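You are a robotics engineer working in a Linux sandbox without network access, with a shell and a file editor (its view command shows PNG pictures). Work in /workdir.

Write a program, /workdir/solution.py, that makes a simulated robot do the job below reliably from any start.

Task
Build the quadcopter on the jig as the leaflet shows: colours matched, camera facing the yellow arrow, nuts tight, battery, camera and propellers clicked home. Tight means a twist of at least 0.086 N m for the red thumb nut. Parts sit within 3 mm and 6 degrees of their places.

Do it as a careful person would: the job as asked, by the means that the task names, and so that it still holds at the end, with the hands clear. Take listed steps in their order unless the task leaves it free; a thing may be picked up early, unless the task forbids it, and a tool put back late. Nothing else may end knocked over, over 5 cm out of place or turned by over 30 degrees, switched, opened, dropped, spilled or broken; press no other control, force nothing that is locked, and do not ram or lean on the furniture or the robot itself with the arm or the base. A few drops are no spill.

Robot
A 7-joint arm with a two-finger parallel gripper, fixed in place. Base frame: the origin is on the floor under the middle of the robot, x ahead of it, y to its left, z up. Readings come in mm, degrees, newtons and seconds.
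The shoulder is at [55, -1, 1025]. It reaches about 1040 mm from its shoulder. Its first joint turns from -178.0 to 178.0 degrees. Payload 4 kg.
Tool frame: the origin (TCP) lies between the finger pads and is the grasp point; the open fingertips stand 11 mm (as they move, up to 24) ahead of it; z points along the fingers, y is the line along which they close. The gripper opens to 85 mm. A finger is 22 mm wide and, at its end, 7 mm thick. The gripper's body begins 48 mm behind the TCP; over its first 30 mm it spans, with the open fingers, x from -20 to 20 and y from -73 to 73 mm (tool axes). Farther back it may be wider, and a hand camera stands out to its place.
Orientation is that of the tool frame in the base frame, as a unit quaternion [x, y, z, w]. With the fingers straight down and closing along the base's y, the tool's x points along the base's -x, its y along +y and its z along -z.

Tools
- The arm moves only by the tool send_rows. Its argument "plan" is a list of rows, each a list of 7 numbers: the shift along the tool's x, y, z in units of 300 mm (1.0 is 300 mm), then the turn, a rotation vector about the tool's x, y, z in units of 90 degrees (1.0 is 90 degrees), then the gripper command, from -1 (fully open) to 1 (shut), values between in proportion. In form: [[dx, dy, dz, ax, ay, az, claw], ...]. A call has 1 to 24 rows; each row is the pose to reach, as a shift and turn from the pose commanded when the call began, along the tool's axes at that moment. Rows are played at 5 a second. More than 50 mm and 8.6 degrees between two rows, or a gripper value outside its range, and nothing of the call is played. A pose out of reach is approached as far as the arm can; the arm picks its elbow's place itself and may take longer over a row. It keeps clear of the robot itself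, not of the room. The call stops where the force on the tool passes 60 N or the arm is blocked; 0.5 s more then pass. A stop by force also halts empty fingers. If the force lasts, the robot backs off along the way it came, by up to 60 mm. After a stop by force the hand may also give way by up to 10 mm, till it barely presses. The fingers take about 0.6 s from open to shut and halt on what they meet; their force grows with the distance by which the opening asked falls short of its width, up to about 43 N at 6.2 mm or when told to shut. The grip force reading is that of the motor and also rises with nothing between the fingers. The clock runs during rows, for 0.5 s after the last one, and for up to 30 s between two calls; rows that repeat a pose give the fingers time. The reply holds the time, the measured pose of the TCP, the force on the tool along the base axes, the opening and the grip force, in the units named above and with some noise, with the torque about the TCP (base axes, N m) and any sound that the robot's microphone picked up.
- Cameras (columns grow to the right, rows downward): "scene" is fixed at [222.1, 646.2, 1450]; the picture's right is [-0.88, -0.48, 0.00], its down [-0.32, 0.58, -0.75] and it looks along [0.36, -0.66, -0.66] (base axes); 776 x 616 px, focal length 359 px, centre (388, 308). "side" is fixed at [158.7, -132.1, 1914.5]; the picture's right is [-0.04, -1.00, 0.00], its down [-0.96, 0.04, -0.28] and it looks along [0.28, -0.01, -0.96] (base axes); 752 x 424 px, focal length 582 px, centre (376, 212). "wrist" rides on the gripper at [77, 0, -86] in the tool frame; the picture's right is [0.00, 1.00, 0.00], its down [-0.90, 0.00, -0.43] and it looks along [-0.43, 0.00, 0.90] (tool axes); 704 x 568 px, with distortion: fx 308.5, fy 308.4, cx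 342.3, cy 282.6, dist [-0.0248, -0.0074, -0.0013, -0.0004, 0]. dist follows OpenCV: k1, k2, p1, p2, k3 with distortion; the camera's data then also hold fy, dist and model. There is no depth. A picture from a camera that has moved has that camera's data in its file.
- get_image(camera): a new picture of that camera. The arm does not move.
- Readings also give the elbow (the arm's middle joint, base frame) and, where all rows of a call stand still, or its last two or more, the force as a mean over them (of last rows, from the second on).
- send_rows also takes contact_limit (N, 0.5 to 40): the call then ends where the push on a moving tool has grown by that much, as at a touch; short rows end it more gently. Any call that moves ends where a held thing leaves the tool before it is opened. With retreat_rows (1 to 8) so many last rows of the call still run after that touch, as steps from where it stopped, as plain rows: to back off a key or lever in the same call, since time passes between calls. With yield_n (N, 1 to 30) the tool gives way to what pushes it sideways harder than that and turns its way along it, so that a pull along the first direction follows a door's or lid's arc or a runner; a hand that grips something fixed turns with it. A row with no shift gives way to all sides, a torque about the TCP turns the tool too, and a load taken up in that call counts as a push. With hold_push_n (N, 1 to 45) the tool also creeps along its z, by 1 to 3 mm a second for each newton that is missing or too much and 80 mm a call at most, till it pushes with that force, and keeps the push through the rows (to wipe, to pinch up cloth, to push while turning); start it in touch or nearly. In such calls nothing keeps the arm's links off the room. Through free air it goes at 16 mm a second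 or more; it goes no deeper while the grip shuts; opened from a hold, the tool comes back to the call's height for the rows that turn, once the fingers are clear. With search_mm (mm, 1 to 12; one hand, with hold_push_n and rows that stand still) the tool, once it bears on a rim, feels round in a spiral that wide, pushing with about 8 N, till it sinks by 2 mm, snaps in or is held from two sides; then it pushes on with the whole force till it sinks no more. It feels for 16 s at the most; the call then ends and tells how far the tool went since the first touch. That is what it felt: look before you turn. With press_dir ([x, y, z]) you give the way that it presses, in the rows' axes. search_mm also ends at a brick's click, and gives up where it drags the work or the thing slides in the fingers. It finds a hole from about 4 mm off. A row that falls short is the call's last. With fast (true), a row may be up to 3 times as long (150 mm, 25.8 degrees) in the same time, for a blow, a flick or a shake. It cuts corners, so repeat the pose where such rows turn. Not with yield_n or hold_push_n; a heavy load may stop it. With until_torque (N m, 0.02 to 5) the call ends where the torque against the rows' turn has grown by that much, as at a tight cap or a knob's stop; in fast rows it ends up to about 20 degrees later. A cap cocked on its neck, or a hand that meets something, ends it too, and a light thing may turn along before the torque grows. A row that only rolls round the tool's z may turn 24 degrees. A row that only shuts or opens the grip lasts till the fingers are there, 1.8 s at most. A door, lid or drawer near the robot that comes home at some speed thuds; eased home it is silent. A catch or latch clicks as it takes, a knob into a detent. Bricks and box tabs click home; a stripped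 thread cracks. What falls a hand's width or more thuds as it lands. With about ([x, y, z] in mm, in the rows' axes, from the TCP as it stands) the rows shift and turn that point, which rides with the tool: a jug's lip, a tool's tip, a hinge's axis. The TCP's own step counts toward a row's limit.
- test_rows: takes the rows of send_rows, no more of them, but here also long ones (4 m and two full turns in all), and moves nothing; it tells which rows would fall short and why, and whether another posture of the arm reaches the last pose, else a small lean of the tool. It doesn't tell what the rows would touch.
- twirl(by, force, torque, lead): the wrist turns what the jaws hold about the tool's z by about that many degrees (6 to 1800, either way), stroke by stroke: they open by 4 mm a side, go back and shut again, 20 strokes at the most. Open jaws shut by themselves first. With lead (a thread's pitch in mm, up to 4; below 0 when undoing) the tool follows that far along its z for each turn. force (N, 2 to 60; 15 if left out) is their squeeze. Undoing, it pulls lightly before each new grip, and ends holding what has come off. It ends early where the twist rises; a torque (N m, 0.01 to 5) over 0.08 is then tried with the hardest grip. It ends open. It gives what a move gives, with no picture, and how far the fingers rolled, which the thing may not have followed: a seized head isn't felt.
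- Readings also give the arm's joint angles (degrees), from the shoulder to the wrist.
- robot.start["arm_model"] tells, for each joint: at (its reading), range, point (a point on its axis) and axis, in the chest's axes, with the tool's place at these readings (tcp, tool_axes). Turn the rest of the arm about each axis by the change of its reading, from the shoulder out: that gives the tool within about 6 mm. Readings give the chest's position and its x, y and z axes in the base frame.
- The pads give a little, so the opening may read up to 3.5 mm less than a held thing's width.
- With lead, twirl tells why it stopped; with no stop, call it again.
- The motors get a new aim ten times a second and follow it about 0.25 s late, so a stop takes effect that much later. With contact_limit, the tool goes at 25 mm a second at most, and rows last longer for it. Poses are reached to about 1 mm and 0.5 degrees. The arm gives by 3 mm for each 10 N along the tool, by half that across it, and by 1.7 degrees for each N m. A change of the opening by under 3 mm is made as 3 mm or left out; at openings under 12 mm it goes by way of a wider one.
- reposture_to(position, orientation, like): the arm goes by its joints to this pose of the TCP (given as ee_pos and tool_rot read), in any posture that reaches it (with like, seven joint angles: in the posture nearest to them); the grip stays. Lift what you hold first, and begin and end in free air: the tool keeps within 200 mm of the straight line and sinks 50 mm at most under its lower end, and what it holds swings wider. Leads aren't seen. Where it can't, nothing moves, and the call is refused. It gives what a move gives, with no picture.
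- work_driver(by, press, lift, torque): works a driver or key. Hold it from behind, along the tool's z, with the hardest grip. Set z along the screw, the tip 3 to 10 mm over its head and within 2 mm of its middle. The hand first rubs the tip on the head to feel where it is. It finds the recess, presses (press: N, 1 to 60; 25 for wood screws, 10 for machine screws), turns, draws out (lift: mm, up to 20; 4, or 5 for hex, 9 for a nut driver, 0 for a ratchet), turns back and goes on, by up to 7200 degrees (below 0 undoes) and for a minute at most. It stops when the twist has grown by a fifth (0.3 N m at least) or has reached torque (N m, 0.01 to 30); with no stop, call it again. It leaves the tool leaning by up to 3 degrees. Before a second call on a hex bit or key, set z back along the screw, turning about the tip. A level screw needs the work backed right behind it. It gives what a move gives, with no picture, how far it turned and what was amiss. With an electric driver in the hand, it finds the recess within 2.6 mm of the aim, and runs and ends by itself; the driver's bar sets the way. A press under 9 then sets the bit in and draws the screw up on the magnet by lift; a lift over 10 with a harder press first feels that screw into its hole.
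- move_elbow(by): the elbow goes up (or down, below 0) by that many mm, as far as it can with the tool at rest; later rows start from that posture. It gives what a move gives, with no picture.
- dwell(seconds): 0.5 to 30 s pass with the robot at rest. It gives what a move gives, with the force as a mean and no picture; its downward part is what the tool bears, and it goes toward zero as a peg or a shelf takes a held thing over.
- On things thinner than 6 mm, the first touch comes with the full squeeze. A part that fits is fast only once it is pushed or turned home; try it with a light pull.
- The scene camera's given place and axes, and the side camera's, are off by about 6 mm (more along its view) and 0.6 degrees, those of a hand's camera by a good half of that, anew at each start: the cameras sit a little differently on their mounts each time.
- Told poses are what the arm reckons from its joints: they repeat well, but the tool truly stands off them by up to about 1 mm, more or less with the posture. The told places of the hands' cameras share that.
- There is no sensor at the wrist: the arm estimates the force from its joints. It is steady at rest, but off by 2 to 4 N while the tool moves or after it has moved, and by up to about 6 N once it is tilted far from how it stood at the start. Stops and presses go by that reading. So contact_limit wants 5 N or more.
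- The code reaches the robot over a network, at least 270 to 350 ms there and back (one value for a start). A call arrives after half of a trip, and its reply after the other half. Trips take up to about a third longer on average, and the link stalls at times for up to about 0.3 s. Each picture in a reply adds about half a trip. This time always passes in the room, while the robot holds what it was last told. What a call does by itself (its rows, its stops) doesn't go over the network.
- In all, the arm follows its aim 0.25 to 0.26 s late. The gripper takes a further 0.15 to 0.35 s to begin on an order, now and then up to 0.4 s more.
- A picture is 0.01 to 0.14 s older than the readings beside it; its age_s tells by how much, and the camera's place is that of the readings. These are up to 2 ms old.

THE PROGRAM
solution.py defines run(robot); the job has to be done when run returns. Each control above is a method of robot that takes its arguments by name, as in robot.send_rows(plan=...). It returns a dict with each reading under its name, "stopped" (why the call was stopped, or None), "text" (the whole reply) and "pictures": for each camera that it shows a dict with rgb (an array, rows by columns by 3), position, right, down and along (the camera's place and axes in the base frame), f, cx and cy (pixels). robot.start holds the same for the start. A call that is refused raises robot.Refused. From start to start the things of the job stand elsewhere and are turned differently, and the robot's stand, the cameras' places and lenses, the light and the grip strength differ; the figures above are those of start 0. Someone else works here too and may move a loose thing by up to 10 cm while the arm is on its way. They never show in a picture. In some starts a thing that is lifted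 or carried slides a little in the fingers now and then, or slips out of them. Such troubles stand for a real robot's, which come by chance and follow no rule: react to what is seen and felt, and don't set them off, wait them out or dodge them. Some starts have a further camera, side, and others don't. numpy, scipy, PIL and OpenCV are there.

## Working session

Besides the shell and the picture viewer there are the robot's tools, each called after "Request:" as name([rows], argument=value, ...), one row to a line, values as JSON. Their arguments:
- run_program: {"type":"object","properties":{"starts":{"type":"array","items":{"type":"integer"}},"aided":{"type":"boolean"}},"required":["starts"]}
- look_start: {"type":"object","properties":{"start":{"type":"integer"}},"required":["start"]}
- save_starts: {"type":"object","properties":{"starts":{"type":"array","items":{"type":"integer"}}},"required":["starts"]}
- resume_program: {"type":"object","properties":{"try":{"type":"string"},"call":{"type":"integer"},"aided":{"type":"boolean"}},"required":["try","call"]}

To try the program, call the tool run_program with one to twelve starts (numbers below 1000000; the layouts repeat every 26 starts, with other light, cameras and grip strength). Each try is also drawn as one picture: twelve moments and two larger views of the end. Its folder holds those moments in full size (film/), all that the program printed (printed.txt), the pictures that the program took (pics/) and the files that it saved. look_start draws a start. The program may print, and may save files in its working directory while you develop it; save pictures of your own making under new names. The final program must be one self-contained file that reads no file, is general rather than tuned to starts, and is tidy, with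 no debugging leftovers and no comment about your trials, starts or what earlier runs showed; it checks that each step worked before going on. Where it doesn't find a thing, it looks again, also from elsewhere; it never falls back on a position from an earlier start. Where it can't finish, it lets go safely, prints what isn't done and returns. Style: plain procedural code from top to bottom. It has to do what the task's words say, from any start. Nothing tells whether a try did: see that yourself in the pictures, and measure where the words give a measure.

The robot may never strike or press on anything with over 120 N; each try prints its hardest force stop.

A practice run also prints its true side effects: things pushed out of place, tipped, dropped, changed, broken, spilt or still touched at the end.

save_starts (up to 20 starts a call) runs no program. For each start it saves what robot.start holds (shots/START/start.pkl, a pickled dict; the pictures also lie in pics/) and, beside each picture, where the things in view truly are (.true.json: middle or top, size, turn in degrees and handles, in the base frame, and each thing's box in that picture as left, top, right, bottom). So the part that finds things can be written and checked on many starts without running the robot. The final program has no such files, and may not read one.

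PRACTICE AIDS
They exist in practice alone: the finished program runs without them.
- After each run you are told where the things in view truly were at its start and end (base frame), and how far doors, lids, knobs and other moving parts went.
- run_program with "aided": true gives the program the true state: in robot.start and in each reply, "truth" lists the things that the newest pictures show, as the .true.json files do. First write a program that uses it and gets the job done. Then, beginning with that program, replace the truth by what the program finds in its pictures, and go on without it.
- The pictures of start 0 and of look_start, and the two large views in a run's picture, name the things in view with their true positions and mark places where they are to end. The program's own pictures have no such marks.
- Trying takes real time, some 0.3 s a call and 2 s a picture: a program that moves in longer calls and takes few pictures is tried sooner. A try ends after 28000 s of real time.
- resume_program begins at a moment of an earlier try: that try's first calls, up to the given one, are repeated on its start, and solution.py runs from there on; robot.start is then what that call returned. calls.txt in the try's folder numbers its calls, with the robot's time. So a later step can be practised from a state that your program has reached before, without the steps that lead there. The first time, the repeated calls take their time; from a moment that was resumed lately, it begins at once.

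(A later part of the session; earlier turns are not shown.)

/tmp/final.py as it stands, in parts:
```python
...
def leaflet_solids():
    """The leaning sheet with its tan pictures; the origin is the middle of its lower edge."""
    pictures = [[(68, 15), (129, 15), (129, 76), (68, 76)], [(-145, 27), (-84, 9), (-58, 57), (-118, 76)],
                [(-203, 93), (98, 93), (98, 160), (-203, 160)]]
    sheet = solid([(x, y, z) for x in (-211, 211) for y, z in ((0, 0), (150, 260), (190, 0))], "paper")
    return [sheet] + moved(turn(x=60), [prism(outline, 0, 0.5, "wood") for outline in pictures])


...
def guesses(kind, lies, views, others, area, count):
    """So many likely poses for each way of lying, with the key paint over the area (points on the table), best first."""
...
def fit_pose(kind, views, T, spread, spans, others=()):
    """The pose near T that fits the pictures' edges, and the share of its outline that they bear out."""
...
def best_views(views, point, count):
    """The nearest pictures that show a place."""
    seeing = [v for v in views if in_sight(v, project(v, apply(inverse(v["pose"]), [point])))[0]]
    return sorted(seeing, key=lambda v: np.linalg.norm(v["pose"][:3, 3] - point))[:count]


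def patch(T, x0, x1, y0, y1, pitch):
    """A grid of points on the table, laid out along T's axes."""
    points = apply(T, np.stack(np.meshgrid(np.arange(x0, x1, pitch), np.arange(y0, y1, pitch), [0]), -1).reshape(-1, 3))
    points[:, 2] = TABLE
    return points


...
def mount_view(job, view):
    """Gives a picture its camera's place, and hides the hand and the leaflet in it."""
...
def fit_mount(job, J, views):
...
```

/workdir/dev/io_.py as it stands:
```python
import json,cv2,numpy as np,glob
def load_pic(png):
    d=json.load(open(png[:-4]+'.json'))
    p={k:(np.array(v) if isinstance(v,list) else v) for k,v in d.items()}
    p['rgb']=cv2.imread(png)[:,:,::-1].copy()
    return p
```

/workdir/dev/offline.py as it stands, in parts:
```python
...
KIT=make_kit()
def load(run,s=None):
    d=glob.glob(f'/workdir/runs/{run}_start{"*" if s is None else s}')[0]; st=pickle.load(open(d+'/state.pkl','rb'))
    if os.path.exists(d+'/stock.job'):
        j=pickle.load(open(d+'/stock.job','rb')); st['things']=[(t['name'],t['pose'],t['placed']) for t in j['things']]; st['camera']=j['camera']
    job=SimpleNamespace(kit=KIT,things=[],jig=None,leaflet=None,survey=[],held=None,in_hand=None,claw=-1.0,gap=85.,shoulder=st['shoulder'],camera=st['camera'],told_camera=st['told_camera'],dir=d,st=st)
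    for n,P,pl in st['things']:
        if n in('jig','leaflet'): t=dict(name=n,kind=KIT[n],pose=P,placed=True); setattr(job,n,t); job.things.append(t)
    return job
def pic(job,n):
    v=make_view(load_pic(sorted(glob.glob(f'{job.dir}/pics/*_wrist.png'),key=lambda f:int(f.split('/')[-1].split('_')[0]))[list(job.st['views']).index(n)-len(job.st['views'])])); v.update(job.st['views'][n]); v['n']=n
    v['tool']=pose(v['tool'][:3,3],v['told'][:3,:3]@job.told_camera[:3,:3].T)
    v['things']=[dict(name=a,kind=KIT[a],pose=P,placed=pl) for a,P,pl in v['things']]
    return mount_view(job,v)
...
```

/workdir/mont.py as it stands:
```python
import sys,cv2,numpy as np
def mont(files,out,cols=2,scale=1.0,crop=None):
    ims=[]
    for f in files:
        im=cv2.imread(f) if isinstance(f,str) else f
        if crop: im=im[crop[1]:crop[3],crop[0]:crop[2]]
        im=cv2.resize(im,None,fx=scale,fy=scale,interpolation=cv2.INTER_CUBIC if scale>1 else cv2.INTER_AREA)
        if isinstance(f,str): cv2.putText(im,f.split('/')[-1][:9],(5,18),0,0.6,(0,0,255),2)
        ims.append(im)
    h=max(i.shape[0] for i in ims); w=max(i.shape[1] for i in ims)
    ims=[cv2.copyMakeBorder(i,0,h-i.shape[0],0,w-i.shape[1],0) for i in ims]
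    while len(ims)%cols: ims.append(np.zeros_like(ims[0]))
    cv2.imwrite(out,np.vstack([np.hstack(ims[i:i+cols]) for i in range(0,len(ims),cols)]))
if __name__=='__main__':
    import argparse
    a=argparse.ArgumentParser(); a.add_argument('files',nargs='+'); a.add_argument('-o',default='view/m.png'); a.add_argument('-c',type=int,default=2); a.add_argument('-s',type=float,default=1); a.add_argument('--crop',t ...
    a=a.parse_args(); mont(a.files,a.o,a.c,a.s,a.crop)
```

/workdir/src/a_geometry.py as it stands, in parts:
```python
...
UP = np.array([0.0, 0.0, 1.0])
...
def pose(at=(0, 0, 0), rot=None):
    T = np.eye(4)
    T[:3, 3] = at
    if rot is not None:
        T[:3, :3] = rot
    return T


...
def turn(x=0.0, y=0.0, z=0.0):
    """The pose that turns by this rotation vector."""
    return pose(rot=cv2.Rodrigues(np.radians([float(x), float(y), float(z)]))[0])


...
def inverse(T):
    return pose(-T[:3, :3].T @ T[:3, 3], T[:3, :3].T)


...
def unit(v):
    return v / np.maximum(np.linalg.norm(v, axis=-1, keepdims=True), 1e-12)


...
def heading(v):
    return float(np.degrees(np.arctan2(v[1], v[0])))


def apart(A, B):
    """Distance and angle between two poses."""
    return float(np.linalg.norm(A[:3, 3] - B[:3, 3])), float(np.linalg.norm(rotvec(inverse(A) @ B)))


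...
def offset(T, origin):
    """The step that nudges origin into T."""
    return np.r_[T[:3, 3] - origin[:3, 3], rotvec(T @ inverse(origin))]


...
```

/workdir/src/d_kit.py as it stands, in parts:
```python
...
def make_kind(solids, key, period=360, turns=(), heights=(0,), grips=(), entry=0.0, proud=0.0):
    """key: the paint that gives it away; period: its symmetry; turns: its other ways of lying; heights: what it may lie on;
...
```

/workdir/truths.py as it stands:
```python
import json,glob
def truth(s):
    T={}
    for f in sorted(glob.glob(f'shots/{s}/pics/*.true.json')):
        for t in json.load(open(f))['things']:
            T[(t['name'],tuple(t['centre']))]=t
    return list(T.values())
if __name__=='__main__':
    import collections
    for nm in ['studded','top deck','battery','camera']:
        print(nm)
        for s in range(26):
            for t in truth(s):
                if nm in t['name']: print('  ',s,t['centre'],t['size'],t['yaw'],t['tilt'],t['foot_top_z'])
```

View /workdir/view/a.png

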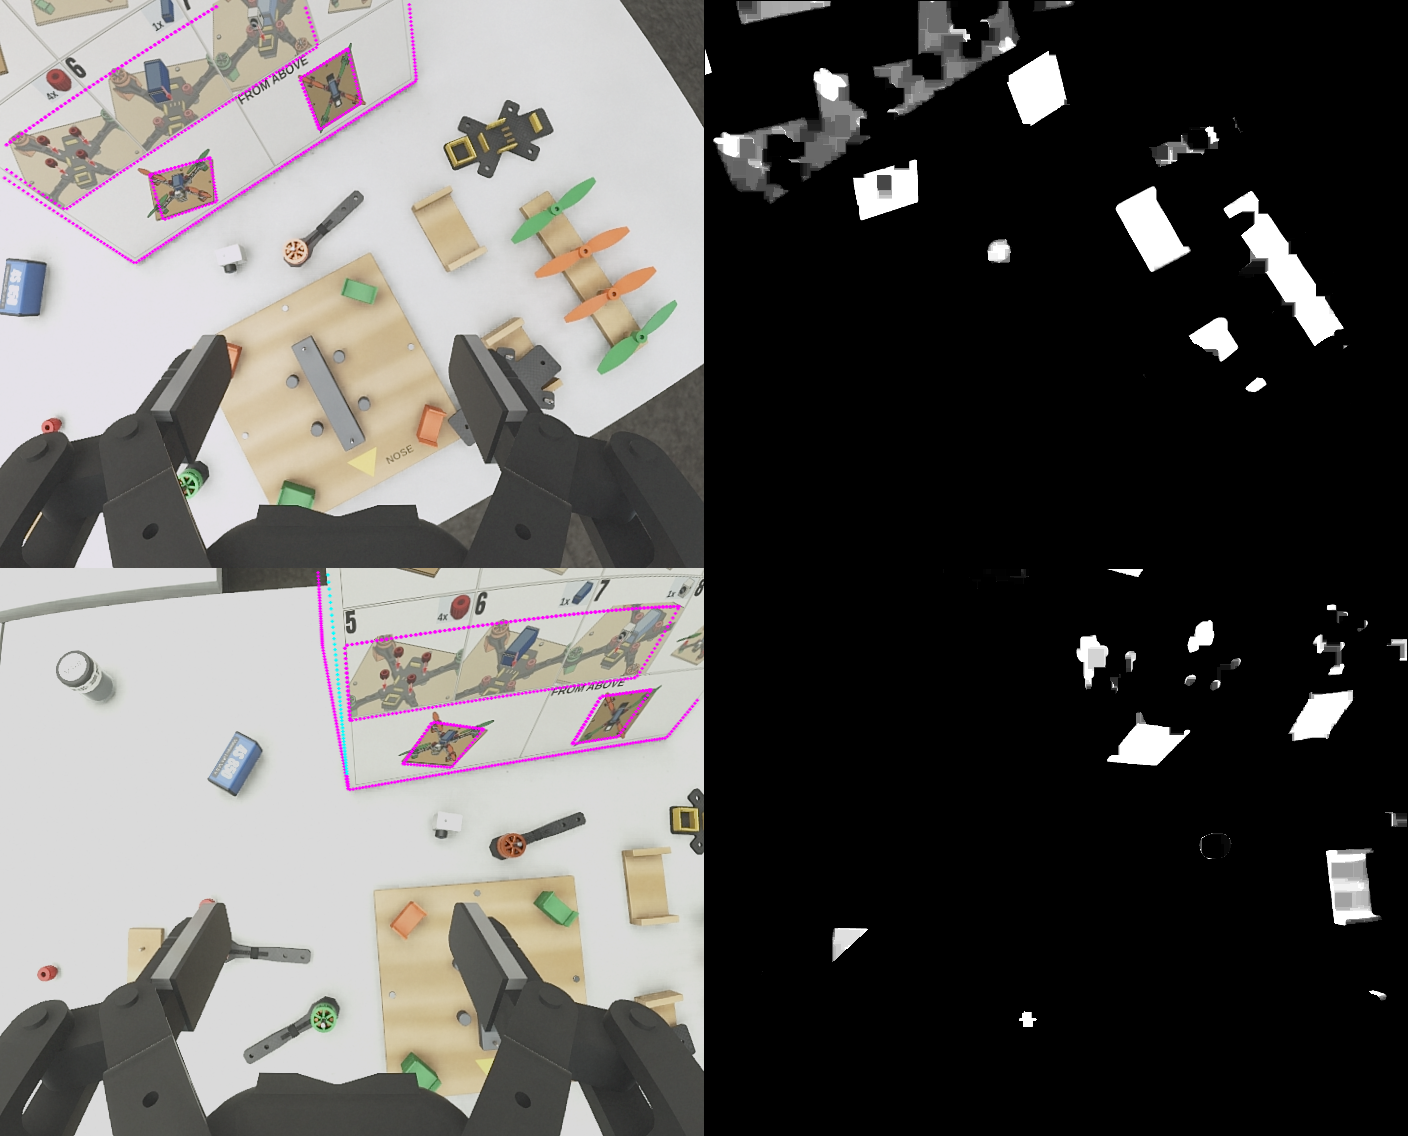

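```bash
cd /workdir && cat > dev/t_d.py <<'EOF'
from offline import *
import devfit, sys; G=devfit._G
from multiprocessing import Pool
G['HUES']['tan']=(25,50,0.13); G['PRINTED']['tan']=13
sol=leaflet_solids()
variants={'now':KIT['leaflet'],'two':make_kind(sol[:3],'wood'),'mix':make_kind(sol[:3]+[(sol[3][0],'tan')],'wood'),'tan':make_kind(sol[:1]+[(s[0],'tan') for s in sol[1:]],'tan')}
def one(d):
    run,s=d.split('/')[1].split('_start')
    try: job=load(run,int(s))
    except Exception as e: return d+' -'
    if not job.leaflet: return d+' no leaflet'
    ns=list(job.st['views']); L=job.leaflet['pose']; J=job.jig['pose']; B=J if J[:3,1]@(job.shoulder-J[:3,3])>0 else J@turn(z=180)
    job.leaflet=None; vs=[pic(job,n) for n in ns[:12]]; out=d[5:].ljust(14)
    for name,kind in variants.items():
        facing = dict(kind["lies"][0], yaws=heading(B[:3, 0]) + np.arange(150, 211, 2))
        found = guesses(kind, [facing], vs, [job.jig], patch(B, -350, 350, -480, -180, 7), 1)
        if not found: out+=f' | {name} none'; continue
        T,su=fit_pose(kind, best_views(vs, found[0][1][:3, 3], 3), found[0][1], (9, 9, 0.1, 0.01, 0.01, 4), (12, 8, 5, 3))
        out+=f' | {name} {found[0][0]:.2f} {su:.2f} d{apart(found[0][1],L)[0]:3.0f}>{apart(T,L)[0]:4.1f} {apart(T,L)[1]:3.1f}'
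    return out
with Pool(6) as p:
    for o in p.imap(one,sorted(glob.glob('runs/03[12]_start*')+glob.glob('runs/02[346]_start*'))): print(o,flush=True)
EOF
nproc; free -g | head -2; OMP_NUM_THREADS=1 timeout 560 python dev/t_d.py
```

```text
2
               total        used        free      shared  buff/cache   available
Mem:               3           0           3           0           0           3
023_start39    | now 0.64 0.31 d  3> 0.0 0.0 | two 0.81 0.39 d  3> 0.8 0.1 | mix 0.77 0.33 d  4> 1.1 0.4 | tan 0.80 0.33 d  4> 1.1 0.4
023_start43    | now 0.74 0.30 d  2> 0.0 0.0 | two 0.82 0.29 d  2> 0.8 0.4 | mix 0.75 0.28 d  8> 0.4 0.2 | tan 0.83 0.30 d 11> 5.1 1.3
023_start46    | now 0.77 0.25 d  4> 0.0 0.0 | two 0.87 0.34 d  3> 0.6 0.4 | mix 0.82 0.29 d  3> 0.3 0.1 | tan 0.86 0.29 d  5> 0.3 0.1
023_start47    | now 0.52 0.30 d 15> 0.0 0.0 | two 0.86 0.51 d  3> 4.7 2.2 | mix 0.76 0.40 d  5> 4.7 2.2 | tan 0.79 0.40 d  5> 4.7 2.2
023_start61    | now 0.86 0.38 d  5> 0.1 0.0 | two 0.82 0.54 d  4> 0.4 0.0 | mix 0.81 0.35 d  2> 1.9 0.3 | tan 0.86 0.34 d  2> 1.8 0.3
023_start62    | now 0.66 0.29 d  3> 0.0 0.0 | two 0.82 0.47 d  2> 0.8 0.3 | mix 0.76 0.31 d  5> 0.1 0.1 | tan 0.79 0.31 d  5> 0.1 0.1
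runs/023_start63 no leaflet
023_start77    | now 0.70 0.39 d  1> 0.0 0.0 | two 0.84 0.55 d  4> 0.0 0.0 | mix 0.78 0.31 d  4> 2.0 0.9 | tan 0.80 0.27 d  6> 1.4 0.6
024_start106   | now 0.48 0.21 d 12> 0.0 0.0 | two 0.88 0.52 d  8> 7.9 4.8 | mix 0.83 0.33 d  8> 9.7 4.1 | tan 0.88 0.34 d  5> 9.4 4.0
024_start107   | now 0.70 0.33 d  1> 0.0 0.0 | two 0.84 0.44 d  5> 1.4 0.8 | mix 0.81 0.37 d  3> 0.0 0.1 | tan 0.82 0.36 d  6> 0.1 0.1
024_start108   | now 0.64 0.30 d  5> 0.0 0.0 | two 0.83 0.45 d  4> 0.2 0.1 | mix 0.80 0.33 d  4> 2.7 0.1 | tan 0.79 0.33 d  5> 2.6 0.1
024_start109   | now 0.67 0.38 d  1> 0.0 0.0 | two 0.85 0.50 d  4> 0.7 0.1 | mix 0.78 0.31 d  4> 1.0 0.0 | tan 0.80 0.38 d  7> 0.6 0.0
024_start111   | now 0.69 0.29 d  4> 0.0 0.0 | two 0.84 0.47 d  2> 3.3 0.7 | mix 0.78 0.36 d  2> 3.1 1.0 | tan 0.81 0.26 d  6> 2.9 0.2
024_start115   | now 0.78 0.25 d  4> 0.0 0.0 | two 0.83 0.42 d  5> 2.0 0.4 | mix 0.83 0.32 d  5> 0.7 0.3 | tan 0.85 0.31 d  4> 0.6 0.2
runs/024_start116 no leaflet
024_start118   | now 0.64 0.36 d 12> 0.0 0.0 | two 0.86 0.47 d  2> 0.1 0.0 | mix 0.78 0.40 d  2> 0.6 0.2 | tan 0.80 0.41 d  2> 0.6 0.2
024_start122   | now 0.55 0.30 d 10> 0.0 0.0 | two 0.87 0.41 d  4> 0.1 0.0 | mix 0.78 0.27 d  3> 0.7 0.4 | tan 0.80 0.28 d  5> 1.2 0.4
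024_start123   | now 0.64 0.33 d  5> 0.0 0.0 | two 0.86 0.52 d  3> 0.8 0.3 | mix 0.79 0.30 d  4> 1.7 0.6 | tan 0.76 0.41 d  6> 0.8 0.2
024_start124   | now 0.70 0.31 d  5> 0.0 0.0 | two 0.85 0.41 d  3> 0.7 0.3 | mix 0.78 0.33 d  3> 0.3 0.0 | tan 0.83 0.33 d  5> 0.3 0.0
024_start127   | now 0.59 0.33 d  5> 0.0 0.0 | two 0.85 0.49 d  1> 0.1 0.0 | mix 0.80 0.32 d  1> 0.5 0.2 | tan 0.78 0.32 d  5> 2.4 0.2
026_start130   | now 0.63 0.30 d  0> 0.0 0.0 | two 0.78 0.31 d  2> 3.2 0.8 | mix 0.74 0.32 d  5> 0.1 0.0 | tan 0.78 0.32 d  7> 0.1 0.0
026_start131   | now 0.75 0.47 d  5> 0.0 0.0 | two 0.85 0.58 d  2> 0.2 0.1 | mix 0.80 0.33 d  4> 1.8 0.6 | tan 0.83 0.34 d  5> 1.2 0.3
026_start134   | now 0.66 0.30 d  5> 0.0 0.0 | two 0.80 0.42 d  5> 0.2 0.1 | mix 0.76 0.30 d  2> 0.2 0.1 | tan 0.79 0.28 d  1> 0.6 0.4
026_start136   | now 0.66 0.39 d  5> 0.0 0.0 | two 0.86 0.53 d  3> 0.1 0.0 | mix 0.76 0.32 d  3> 1.7 0.8 | tan 0.81 0.33 d  5> 1.0 0.3
026_start138   | now 0.69 0.37 d  3> 0.0 0.0 | two 0.84 0.48 d  0> 0.5 0.2 | mix 0.78 0.34 d  0> 1.1 0.3 | tan 0.82 0.34 d  2> 1.1 0.3
026_start141   | now 0.71 0.37 d  2> 0.0 0.0 | two 0.87 0.49 d  3> 0.1 0.0 | mix 0.84 0.41 d  3> 0.3 0.1 | tan 0.86 0.42 d  3> 0.2 0.1
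026_start142   | now 0.57 0.34 d  6> 0.0 0.0 | two 0.85 0.53 d  2> 0.3 0.0 | mix 0.80 0.32 d  2> 1.8 0.6 | tan 0.78 0.31 d  6> 1.7 0.6
026_start145   | now 0.63 0.32 d  2> 0.0 0.0 | two 0.76 0.45 d  5> 2.7 0.4 | mix 0.75 0.33 d  5> 0.3 0.5 | tan 0.79 0.31 d  5> 0.2 0.5
026_start146   | now 0.78 0.44 d  3> 0.0 0.0 | two 0.94 0.51 d  2> 0.0 0.0 | mix 0.80 0.45 d  2> 0.2 0.1 | tan 0.89 0.45 d  9> 0.2 0.1
026_start152   | now 0.77 0.42 d  2> 0.0 0.0 | two 0.84 0.54 d  4> 0.1 0.0 | mix 0.83 0.35 d  4> 1.6 0.7 | tan 0.85 0.37 d  2> 0.9 0.3
026_start153   | now 0.57 0.29 d  3> 0.0 0.0 | two 0.81 0.46 d  6> 2.8 0.3 | mix 0.75 0.30 d  1> 0.4 0.1 | tan 0.76 0.30 d  4> 0.4 0.0
026_start154   | now 0.58 0.35 d  5> 0.0 0.0 | two 0.90 0.45 d  2> 0.3 0.0 | mix 0.80 0.36 d  9> 1.0 0.4 | tan 0.80 0.38 d  6> 1.0 0.4
031_start156   | now 0.65 0.29 d  1> 0.0 0.0 | two 0.80 0.32 d  1> 2.4 0.3 | mix 0.76 0.32 d  1> 2.9 0.4 | tan 0.79 0.31 d  6> 3.0 0.4
031_start159   | now 0.43 0.23 d 11> 0.0 0.0 | two 0.85 0.49 d  4> 3.2 1.4 | mix 0.78 0.32 d  4> 3.0 1.4 | tan 0.75 0.33 d  8> 3.0 1.3
031_start160   | now 0.66 0.34 d  5> 0.0 0.0 | two 0.83 0.46 d  5> 0.4 0.1 | mix 0.79 0.33 d  5> 2.5 0.2 | tan 0.79 0.33 d  3> 0.5 0.2
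031_start167   | now 0.68 0.34 d  3> 0.0 0.0 | two 0.87 0.46 d  4> 0.0 0.0 | mix 0.83 0.42 d  4> 0.4 0.0 | tan 0.81 0.41 d  1> 0.4 0.0
031_start169   | now 0.64 0.26 d  6> 0.0 0.0 | two 0.79 0.35 d  2> 0.3 0.0 | mix 0.75 0.32 d  1> 2.7 0.5 | tan 0.80 0.32 d  4> 2.6 0.6
031_start171   | now 0.66 0.31 d  6> 0.0 0.0 | two 0.78 0.31 d  2> 1.5 0.6 | mix 0.75 0.34 d  2> 0.2 0.1 | tan 0.80 0.30 d  6> 3.3 0.5
031_start173   | now 0.70 0.31 d  2> 0.0 0.0 | two 0.81 0.42 d  3> 0.7 0.2 | mix 0.77 0.36 d  7> 0.1 0.0 | tan 0.81 0.36 d  4> 0.1 0.0
031_start175   | now 0.55 0.26 d  7> 0.0 0.0 | two 0.84 0.36 d  5> 0.4 0.0 | mix 0.75 0.28 d  2> 0.6 0.3 | tan 0.74 0.27 d  7> 0.4 0.2
031_start176   | now 0.63 0.33 d  9> 0.0 0.0 | two 0.88 0.47 d  3> 4.8 1.6 | mix 0.80 0.36 d  3> 3.9 1.9 | tan 0.80 0.36 d  1> 3.9 1.9
031_start177   | now 0.56 0.27 d  7> 0.0 0.0 | two 0.85 0.50 d 11> 8.9 2.1 | mix 0.78 0.32 d 11> 8.6 2.2 | tan 0.78 0.32 d  9> 8.6 2.2
031_start179   | now 0.58 0.31 d  4> 0.0 0.0 | two 0.86 0.45 d  0> 0.0 0.0 | mix 0.79 0.25 d  0> 1.7 0.0 | tan 0.77 0.31 d  6> 2.6 0.1
031_start180   | now 0.74 0.38 d  1> 0.0 0.0 | two 0.90 0.48 d  3> 0.3 0.1 | mix 0.82 0.35 d  3> 0.5 0.1 | tan 0.88 0.36 d  4> 0.5 0.1
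032_start157   | now 0.68 0.39 d  3> 0.0 0.0 | two 0.89 0.52 d  1> 0.1 0.0 | mix 0.84 0.36 d  1> 1.0 0.2 | tan 0.83 0.42 d 10> 0.7 0.2
032_start158   | now 0.44 0.28 d 15> 0.0 0.0 | two 0.88 0.48 d  5> 5.8 3.7 | mix 0.86 0.34 d  7> 7.3 3.0 | tan 0.85 0.37 d  3> 5.9 3.6
032_start161   | now 0.62 0.42 d  3> 0.0 0.0 | two 0.83 0.52 d  3> 0.1 0.0 | mix 0.77 0.41 d  4> 0.8 0.5 | tan 0.78 0.41 d  2> 0.8 0.4
032_start162   | now 0.70 0.38 d  5> 0.0 0.0 | two 0.85 0.56 d  3> 0.5 0.2 | mix 0.77 0.42 d  6> 0.2 0.0 | tan 0.83 0.43 d  7> 0.2 0.0
032_start163   | now 0.66 0.35 d  4> 0.0 0.0 | two 0.83 0.52 d  2> 2.5 0.1 | mix 0.78 0.40 d  2> 2.9 0.1 | tan 0.81 0.41 d  4> 2.9 0.1
032_start164   | now 0.70 0.39 d  3> 0.0 0.0 | two 0.87 0.50 d  1> 0.1 0.0 | mix 0.79 0.32 d  1> 0.7 0.3 | tan 0.82 0.34 d  4> 0.6 0.2
032_start165   | now 0.76 0.31 d  3> 0.0 0.0 | two 0.90 0.49 d  3> 1.1 0.6 | mix 0.86 0.33 d  3> 2.2 0.2 | tan 0.88 0.33 d  3> 2.2 0.1
032_start166   | now 0.36 0.35 d  6> 0.8 0.1 | two 0.87 0.49 d  4> 1.0 0.0 | mix 0.77 0.26 d  4> 1.3 0.5 | tan 0.74 0.24 d  3> 1.3 0.5
032_start168   | now 0.64 0.22 d  2> 0.0 0.0 | two 0.78 0.30 d  2> 1.1 0.6 | mix 0.76 0.38 d  3> 1.3 0.4 | tan 0.79 0.36 d  2> 1.4 0.4
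032_start170   | now 0.48 0.23 d 11> 0.0 0.0 | two 0.88 0.50 d  6> 5.6 2.6 | mix 0.80 0.29 d  6> 3.4 3.1 | tan 0.81 0.27 d  9> 4.1 2.9
032_start172   | now 0.75 0.47 d  4> 0.0 0.0 | two 0.93 0.56 d  2> 0.0 0.0 | mix 0.82 0.51 d  3> 0.4 0.2 | tan 0.89 0.52 d  4> 0.4 0.2
032_start174   | now 0.59 0.31 d  2> 0.0 0.0 | two 0.86 0.45 d  3> 0.0 0.0 | mix 0.76 0.34 d  3> 0.3 0.2 | tan 0.80 0.35 d  5> 0.3 0.2
```

```bash
cd /workdir && cat dev/t_b.py; grep -h "^calibration" runs/03[12]_start*/log.txt | cut -c1-150; cat src/a_geometry.py | sed -n 1,100p
```

```text
from offline import *
for run,s in (('032',168),('032',166),('032',157),('032',158),('032',172),('031',160),('031',169)):
    job=load(run,s); ns=list(job.st['views']); R=[]
    for n in ns:
        if n+2 not in ns or n<50: continue
        w=[job.st['views'][k] for k in (n,n+2)]
        if any(v['held'] or apart(v['tool'],job.jig['pose'])[0]>220 for v in w) or abs(apart(w[0]['tool'],w[1]['tool'])[0]-110)>5: continue
        vs=[pic(job,n),pic(job,n+2)]
        rest=[t for t in vs[0]['things'] if t['pose'] is not None and t['name']!='jig']
        f=[fit_pose(KIT['jig'],[v],job.jig['pose'],(2,2,.02,.005,.005,.05),(6,4,2,2),rest) for v in vs]
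        if min(x[1] for x in f)<.4: continue
        e=(f[0][0]-f[1][0])[:3,3]; b=unit((vs[0]['tool']-vs[1]['tool'])[:3,3])
        R.append((e@b,e@np.cross(UP,b)))
        if len(R)>13: break
    R=np.array(R); print(s,'along',R[:,0].mean().round(2),R[:,0].std().round(2),'perp',R[:,1].round(1),(job.camera-job.told_camera)[:3,3],offset(job.camera,job.told_camera)[3:],flush=True)
calibration 0.86 [-0.98 -1.3   0.01 -0.01 -0.01  0.28 -1.48  1.09  5.57  0.1   0.09 -0.06] [0.21 0.17 0.28 0.01 0.01 0.02]
calibration 0.86 [-0.85 -4.35 -0.01 -0.01  0.    0.13 -2.71  1.07  3.44 -0.19 -0.25 -0.17] [0.22 0.13 0.25 0.02 0.02 0.01]
calibration 0.91 [-1.76 -2.52 -0.   -0.   -0.    0.27  1.11  3.58  0.28  0.08 -0.32 -0.19] [0.15 0.1  0.23 0.01 0.01 0.01]
calibration 0.9 [-0.41 -0.94  0.02 -0.   -0.01  0.12 -0.97 -0.29 -0.63 -0.07  0.01 -0.21] [0.19 0.18 0.21 0.01 0.01 0.  ]
calibration 0.91 [-2.9  -0.45 -0.    0.   -0.    0.   -0.02  1.32 -2.62 -0.19 -0.31  0.01] [0.14 0.12 0.19 0.01 0.01 0.01]
calibration 0.84 [ 1.93 -4.15 -0.    0.    0.01  0.11  4.35  2.29 -2.36 -0.2  -0.13 -0.17] [0.04 0.1  0.13 0.01 0.01 0.01]
calibration 0.72 [ 1.69  1.38 -0.02 -0.   -0.   -0.06  3.65  1.53 -0.69  0.25 -0.2   0.03] [0.2  0.08 0.36 0.01 0.02 0.02]
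calibration 0.87 [-1.73 -1.84 -0.04 -0.02 -0.    0.26  0.17  1.41 -2.97  0.13 -0.37 -0.31] [0.73 0.34 0.37 0.02 0.05 0.03]
calibration 0.89 [ 1.11 -1.95  0.    0.01  0.    0.03  2.15  2.34 -1.09  0.02 -0.27  0.01] [0.38 0.25 0.09 0.02 0.02 0.01]
calibration 0.91 [-1.39 -3.36 -0.01  0.01  0.    0.07  0.5   1.34 -7.53 -0.04 -0.26 -0.03] [0.2  0.17 0.28 0.01 0.   0.01]
calibration 0.91 [-3.09 -0.62 -0.   -0.01  0.01 -0.1  -0.63 -0.79 -3.17 -0.19 -0.31 -0.14] [0.22 0.15 0.15 0.01 0.01 0.  ]
calibration 0.86 [-3.08 -3.05 -0.01  0.01 -0.    0.39 -0.81 -0.27 -1.   -0.   -0.49 -0.18] [0.22 0.19 0.22 0.02 0.02 0.01]
calibration 0.88 [ 4.73 -0.92 -0.   -0.01 -0.01  0.12  2.02  3.66  4.26 -0.   -0.18 -0.11] [0.2  0.33 0.15 0.02 0.02 0.01]
calibration 0.89 [ 0.43 -1.31 -0.01 -0.01 -0.   -0.1  -1.49  0.18 -3.03 -0.24  0.24  0.01] [0.16 0.23 0.16 0.02 0.02 0.02]
calibration 0.88 [-2.61 -0.7  -0.03 -0.01  0.01  0.12 -1.63 -0.55 -3.59  0.12 -0.1  -0.17] [0.26 0.12 0.28 0.01 0.03 0.02]
calibration 0.88 [ 3.24  0.08 -0.02 -0.01  0.01 -0.02  2.22  0.16 -1.85 -0.15  0.06 -0.06] [0.18 0.24 0.34 0.03 0.03 0.01]
calibration 0.87 [-1.62  0.3  -0.01 -0.    0.   -0.02  1.36 -0.48 -7.16 -0.    0.03 -0.09] [0.09 0.14 0.17 0.01 0.01 0.01]
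calibration 0.87 [-1.69 -1.12 -0.04  0.01 -0.    0.11  0.44  0.78 -4.62  0.13 -0.21 -0.07] [0.5  0.25 0.54 0.02 0.03 0.01]
calibration 0.87 [ 3.17 -2.08 -0.01 -0.02  0.   -0.09  0.89  0.72 -1.92 -0.35  0.05 -0.03] [0.08 0.16 0.58 0.02 0.03 0.02]
calibration 0.91 [-4.17  0.06  0.   -0.01  0.    0.3  -1.3   2.03  2.63  0.05 -0.43 -0.15] [0.11 0.1  0.17 0.01 0.01 0.01]
calibration 0.92 [-0.23 -0.02 -0.   -0.01  0.    0.07 -0.01 -0.21  0.02 -0.03 -0.03 -0.08] [0.15 0.06 0.11 0.01 0.01 0.01]
calibration 0.91 [ 0.76 -0.24 -0.   -0.01  0.    0.06  0.07 -0.15  0.12 -0.    0.01 -0.09] [0.17 0.05 0.14 0.01 0.01 0.01]
calibration 0.88 [ 1.23 -1.26 -0.   -0.01  0.01  0.01  1.77 -0.63 -0.07 -0.09 -0.07 -0.17] [0.18 0.16 0.13 0.01 0.02 0.02]
calibration 0.9 [ 0.04  2.14  0.   -0.01 -0.    0.09  3.15 -1.13  1.19  0.14 -0.35 -0.08] [0.22 0.2  0.19 0.01 0.01 0.01]
calibration 0.84 [ 4.94 -2.71 -0.04 -0.01 -0.    0.16  2.33  2.88 -2.29 -0.18 -0.15 -0.29] [0.31 0.32 0.36 0.03 0.04 0.01]
calibration 0.86 [-2.06  2.73 -0.02 -0.   -0.01  0.04  0.86 -3.21 -3.11  0.11  0.07 -0.02] [0.22 0.17 0.27 0.01 0.03 0.01]
"""Builds the quadcopter on its jig: plate, arms, deck, nuts, battery, camera and propellers, in the leaflet's order.

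Things are found by fitting models of their shapes to the hand camera's pictures. Each part is measured where it lies,
again in the fingers and again in its seat; a step that fails is taken up anew from a fresh look."""

import functools
import itertools
from types import SimpleNamespace

import cv2
import numpy as np
from scipy.ndimage import distance_transform_edt
from scipy.spatial import ConvexHull, cKDTree
from scipy.spatial.transform import Rotation

UP = np.array([0.0, 0.0, 1.0])


# ---------------------------------------------------------------- poses (4 x 4, mm, degrees)

def pose(at=(0, 0, 0), rot=None):
    T = np.eye(4)
    T[:3, 3] = at
    if rot is not None:
        T[:3, :3] = rot
    return T


def shift(x=0.0, y=0.0, z=0.0):
    return pose((x, y, z))


def turn(x=0.0, y=0.0, z=0.0):
    """The pose that turns by this rotation vector."""
    return pose(rot=cv2.Rodrigues(np.radians([float(x), float(y), float(z)]))[0])


def lifted(T, height):
    return shift(z=height) @ T


def inverse(T):
    return pose(-T[:3, :3].T @ T[:3, 3], T[:3, :3].T)


def apply(T, points):
    return np.asarray(points, float) @ T[:3, :3].T + T[:3, 3]


def unit(v):
    return v / np.maximum(np.linalg.norm(v, axis=-1, keepdims=True), 1e-12)


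def rotvec(T):
    return Rotation.from_matrix(T[:3, :3]).as_rotvec(degrees=True)


def angle_between(a, b):
    return float(np.degrees(np.arccos(np.clip(unit(a) @ unit(b), -1, 1))))


def heading(v):
    return float(np.degrees(np.arctan2(v[1], v[0])))


def apart(A, B):
    """Distance and angle between two poses."""
    return float(np.linalg.norm(A[:3, 3] - B[:3, 3])), float(np.linalg.norm(rotvec(inverse(A) @ B)))


def nudged(T, step):
    """T shifted by step[:3] and turned about its own origin by step[3:], both in the outer axes."""
    return pose(T[:3, 3] + step[:3], turn(*step[3:])[:3, :3] @ T[:3, :3])


def offset(T, origin):
    """The step that nudges origin into T."""
    return np.r_[T[:3, 3] - origin[:3, 3], rotvec(T @ inverse(origin))]


def between(A, B, share):
    return nudged(A, offset(B, A) * share)


# ---------------------------------------------------------------- shapes: unions of convex solids

def solid(corners, paint):
    return np.asarray(corners, float), paint


def prism(outline, z0, z1, paint):
    return solid([(x, y, z) for x, y in outline for z in (z0, z1)], paint)


def block(x0, x1, y0, y1, z0, z1, paint):
    return prism([(x0, y0), (x1, y0), (x1, y1), (x0, y1)], z0, z1, paint)


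def lathe(profile, paint, x=0.0, y=0.0, sides=16):
    """A round solid from (radius, height) pairs."""
```

```bash
cd /workdir && cat > dev/t_e.py <<'EOF'
from offline import *
import devfit; G=devfit._G; G['log']=lambda *a:None
from multiprocessing import Pool
def one(a):
    run,s=a
    job=load(run,s); ns=list(job.st['views']); pairs=[]; J0=job.jig['pose']; cam0=job.camera
    for n in ns:
        if n+2 not in ns or n<50: continue
        w=[job.st['views'][k] for k in (n,n+2)]
        if any(v['held'] or apart(v['tool'],job.jig['pose'])[0]>220 for v in w) or abs(apart(w[0]['tool'],w[1]['tool'])[0]-110)>5: continue
        pairs.append([pic(job,n),pic(job,n+2)])
        if len(pairs)>6: break
    sv=[pic(job,n) for n in ns[:12]]; cal=[pic(job,n) for n in ns[12:18] if not job.st['views'][n]['things']]
    out=f'{s} {len(cal)}'
    for name,vs in (('now',cal),('+survey',cal+best_views(sv,J0[:3,3],4))):
        job.camera=job.told_camera@pose((inverse(job.told_camera)@cam0)[:3,3]); J=fit_mount(job,J0,vs); R=[]
        for p in pairs:
            for v in p: mount_view(job,v)
            rest=[t for t in p[0]['things'] if t['pose'] is not None and t['name']!='jig']
            f=[fit_pose(KIT['jig'],[v],J,(2,2,.02,.005,.005,.05),(6,4,2,2),rest) for v in p]
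            if min(x[1] for x in f)<.4: continue
            e=(f[0][0]-f[1][0])[:3,3]; b=unit((p[0]['tool']-p[1]['tool'])[:3,3]); R.append((e@b,e@np.cross(UP,b)))
        R=np.array(R); out+=f" | {name} along {R[:,0].mean():.2f} perp {R[:,1].mean():.2f}+-{R[:,1].std():.2f} cam {offset(job.camera,cam0).round(2)}"
    return out
with Pool(2) as p:
    for o in p.imap(one,[(d.split('/')[1][:3],int(d.split('start')[1])) for d in sorted(glob.glob('runs/03[12]_start*')) if '166' not in d]): print(o,flush=True)
EOF
OMP_NUM_THREADS=1 timeout 570 python dev/t_e.py
```

```text
156 5 | now along 0.65 perp 0.17+-0.28 cam [-0.05 -0.02  0.   -0.02  0.01  0.04] | +survey along 0.66 perp 0.04+-0.29 cam [-0.14 -0.02  0.07 -0.02  0.04 -0.02]
159 6 | now along 0.41 perp -0.16+-0.45 cam [-0.03 -0.01  0.03 -0.01  0.01  0.02] | +survey along 0.44 perp -0.06+-0.45 cam [-0.19 -0.02 -0.05 -0.01  0.05  0.08]
160 5 | now along 0.72 perp -0.05+-0.32 cam [-0.    0.13  0.    0.01 -0.    0.07] | +survey along 0.71 perp -0.08+-0.31 cam [-0.08  0.31  0.02  0.03  0.03  0.06]
167 6 | now along 0.78 perp -0.03+-0.14 cam [-0.02 -0.06 -0.03 -0.01  0.   -0.02] | +survey along 0.84 perp 0.11+-0.15 cam [-0.23  0.12 -0.05 -0.    0.04  0.06]
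169 5 | now along 0.72 perp 0.37+-0.40 cam [-0.01  0.05 -0.01 -0.    0.    0.05] | +survey along 0.81 perp 0.05+-0.38 cam [-0.05 -0.13 -0.06 -0.01  0.04 -0.15]
171 5 | now along 0.31 perp 0.66+-0.26 cam [ 0.05  0.08  0.01  0.   -0.01  0.05] | +survey along 0.58 perp -0.11+-0.28 cam [-0.   -0.41  0.05  0.   -0.02 -0.37]
173 6 | now along 0.51 perp -0.21+-0.59 cam [-0.01  0.02  0.03  0.01  0.   -0.03] | +survey along 0.47 perp -0.21+-0.57 cam [-0.14  0.04 -0.03  0.01  0.04 -0.03]
175 6 | now along 0.72 perp -0.84+-0.35 cam [-0.01  0.07  0.04  0.    0.    0.04] | +survey along 0.85 perp -0.11+-0.38 cam [-0.22  0.71  0.01  0.03  0.05  0.47]
176 5 | now along 0.62 perp 0.31+-0.29 cam [-0.01  0.06 -0.01 -0.    0.    0.05] | +survey along 0.73 perp 0.06+-0.27 cam [-0.13 -0.21 -0.05 -0.03  0.03 -0.1 ]
177 6 | now along 0.62 perp -0.31+-0.27 cam [-0.01  0.01 -0.02  0.    0.   -0.01] | +survey along 0.50 perp 0.00+-0.27 cam [-0.18  0.21 -0.14 -0.01  0.05  0.18]
179 5 | now along 0.71 perp -0.09+-0.30 cam [-0.01 -0.02 -0.01 -0.01  0.    0.01] | +survey along 0.77 perp -0.09+-0.29 cam [-0.07  0.06  0.06  0.01 -0.01  0.02]
180 6 | now along 0.69 perp -0.13+-0.28 cam [-0.02 -0.01  0.   -0.    0.    0.01] | +survey along 0.74 perp -0.10+-0.28 cam [-0.15  0.14  0.07  0.    0.01  0.02]
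157 6 | now along 0.78 perp 0.36+-0.20 cam [-0.   -0.04  0.01 -0.01 -0.   -0.  ] | +survey along 0.86 perp -0.05+-0.22 cam [-0.34 -0.01  0.01  0.05  0.07 -0.21]
158 6 | now along 0.67 perp -0.40+-0.35 cam [-0.03  0.03 -0.01 -0.    0.01  0.03] | +survey along 0.78 perp -0.08+-0.34 cam [-0.26  0.35 -0.16  0.03  0.07  0.18]
161 6 | now along 0.63 perp -0.01+-0.29 cam [-0.01 -0.01  0.01 -0.    0.    0.  ] | +survey along 0.65 perp 0.04+-0.28 cam [-0.11  0.18 -0.    0.03  0.02  0.04]
162 6 | now along 0.78 perp -0.04+-0.33 cam [ 0.01 -0.03  0.02 -0.01 -0.    0.01] | +survey along 0.76 perp 0.18+-0.33 cam [-0.18  0.22 -0.1  -0.01  0.05  0.12]
163 5 | now along 0.72 perp -0.18+-0.29 cam [-0.01 -0.01 -0.01 -0.01  0.    0.03] | +survey along 0.59 perp -0.52+-0.29 cam [-0.04 -0.15  0.08 -0.02 -0.01 -0.11]
164 6 | now along 0.58 perp -0.29+-0.56 cam [-0.    0.    0.02 -0.01  0.    0.02] | +survey along 0.51 perp -0.31+-0.65 cam [-0.06  0.05 -0.02  0.02 -0.01 -0.06]
165 6 | now along 0.73 perp -0.48+-0.22 cam [-0.02 -0.01  0.   -0.01  0.    0.01] | +survey along 0.71 perp -0.06+-0.18 cam [-0.21  0.47 -0.17  0.02  0.07  0.26]
168 5 | now along 0.57 perp -1.33+-0.95 cam [-0.01 -0.02 -0.01 -0.01  0.   -0.01] | +survey along 0.63 perp -0.43+-0.82 cam [-0.46  0.83 -0.18  0.05  0.13  0.5 ]
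170 5 | now along 0.48 perp -0.11+-0.29 cam [ 0.02 -0.02  0.01 -0.01 -0.    0.  ] | +survey along 0.59 perp 0.23+-0.24 cam [-0.2   0.17 -0.03 -0.    0.06  0.18]
172 6 | now along 0.66 perp 0.03+-0.24 cam [ 0.04  0.01  0.03  0.   -0.01 -0.  ] | +survey along 0.63 perp -0.12+-0.22 cam [-0.06  0.19 -0.1   0.05  0.02 -0.08]
174 6 | now along 0.49 perp 0.13+-0.26 cam [ 0.07 -0.07  0.03 -0.01 -0.02 -0.02] | +survey along 0.55 perp -0.09+-0.25 cam [-0.05 -0.05  0.11  0.04 -0.01 -0.12]
```

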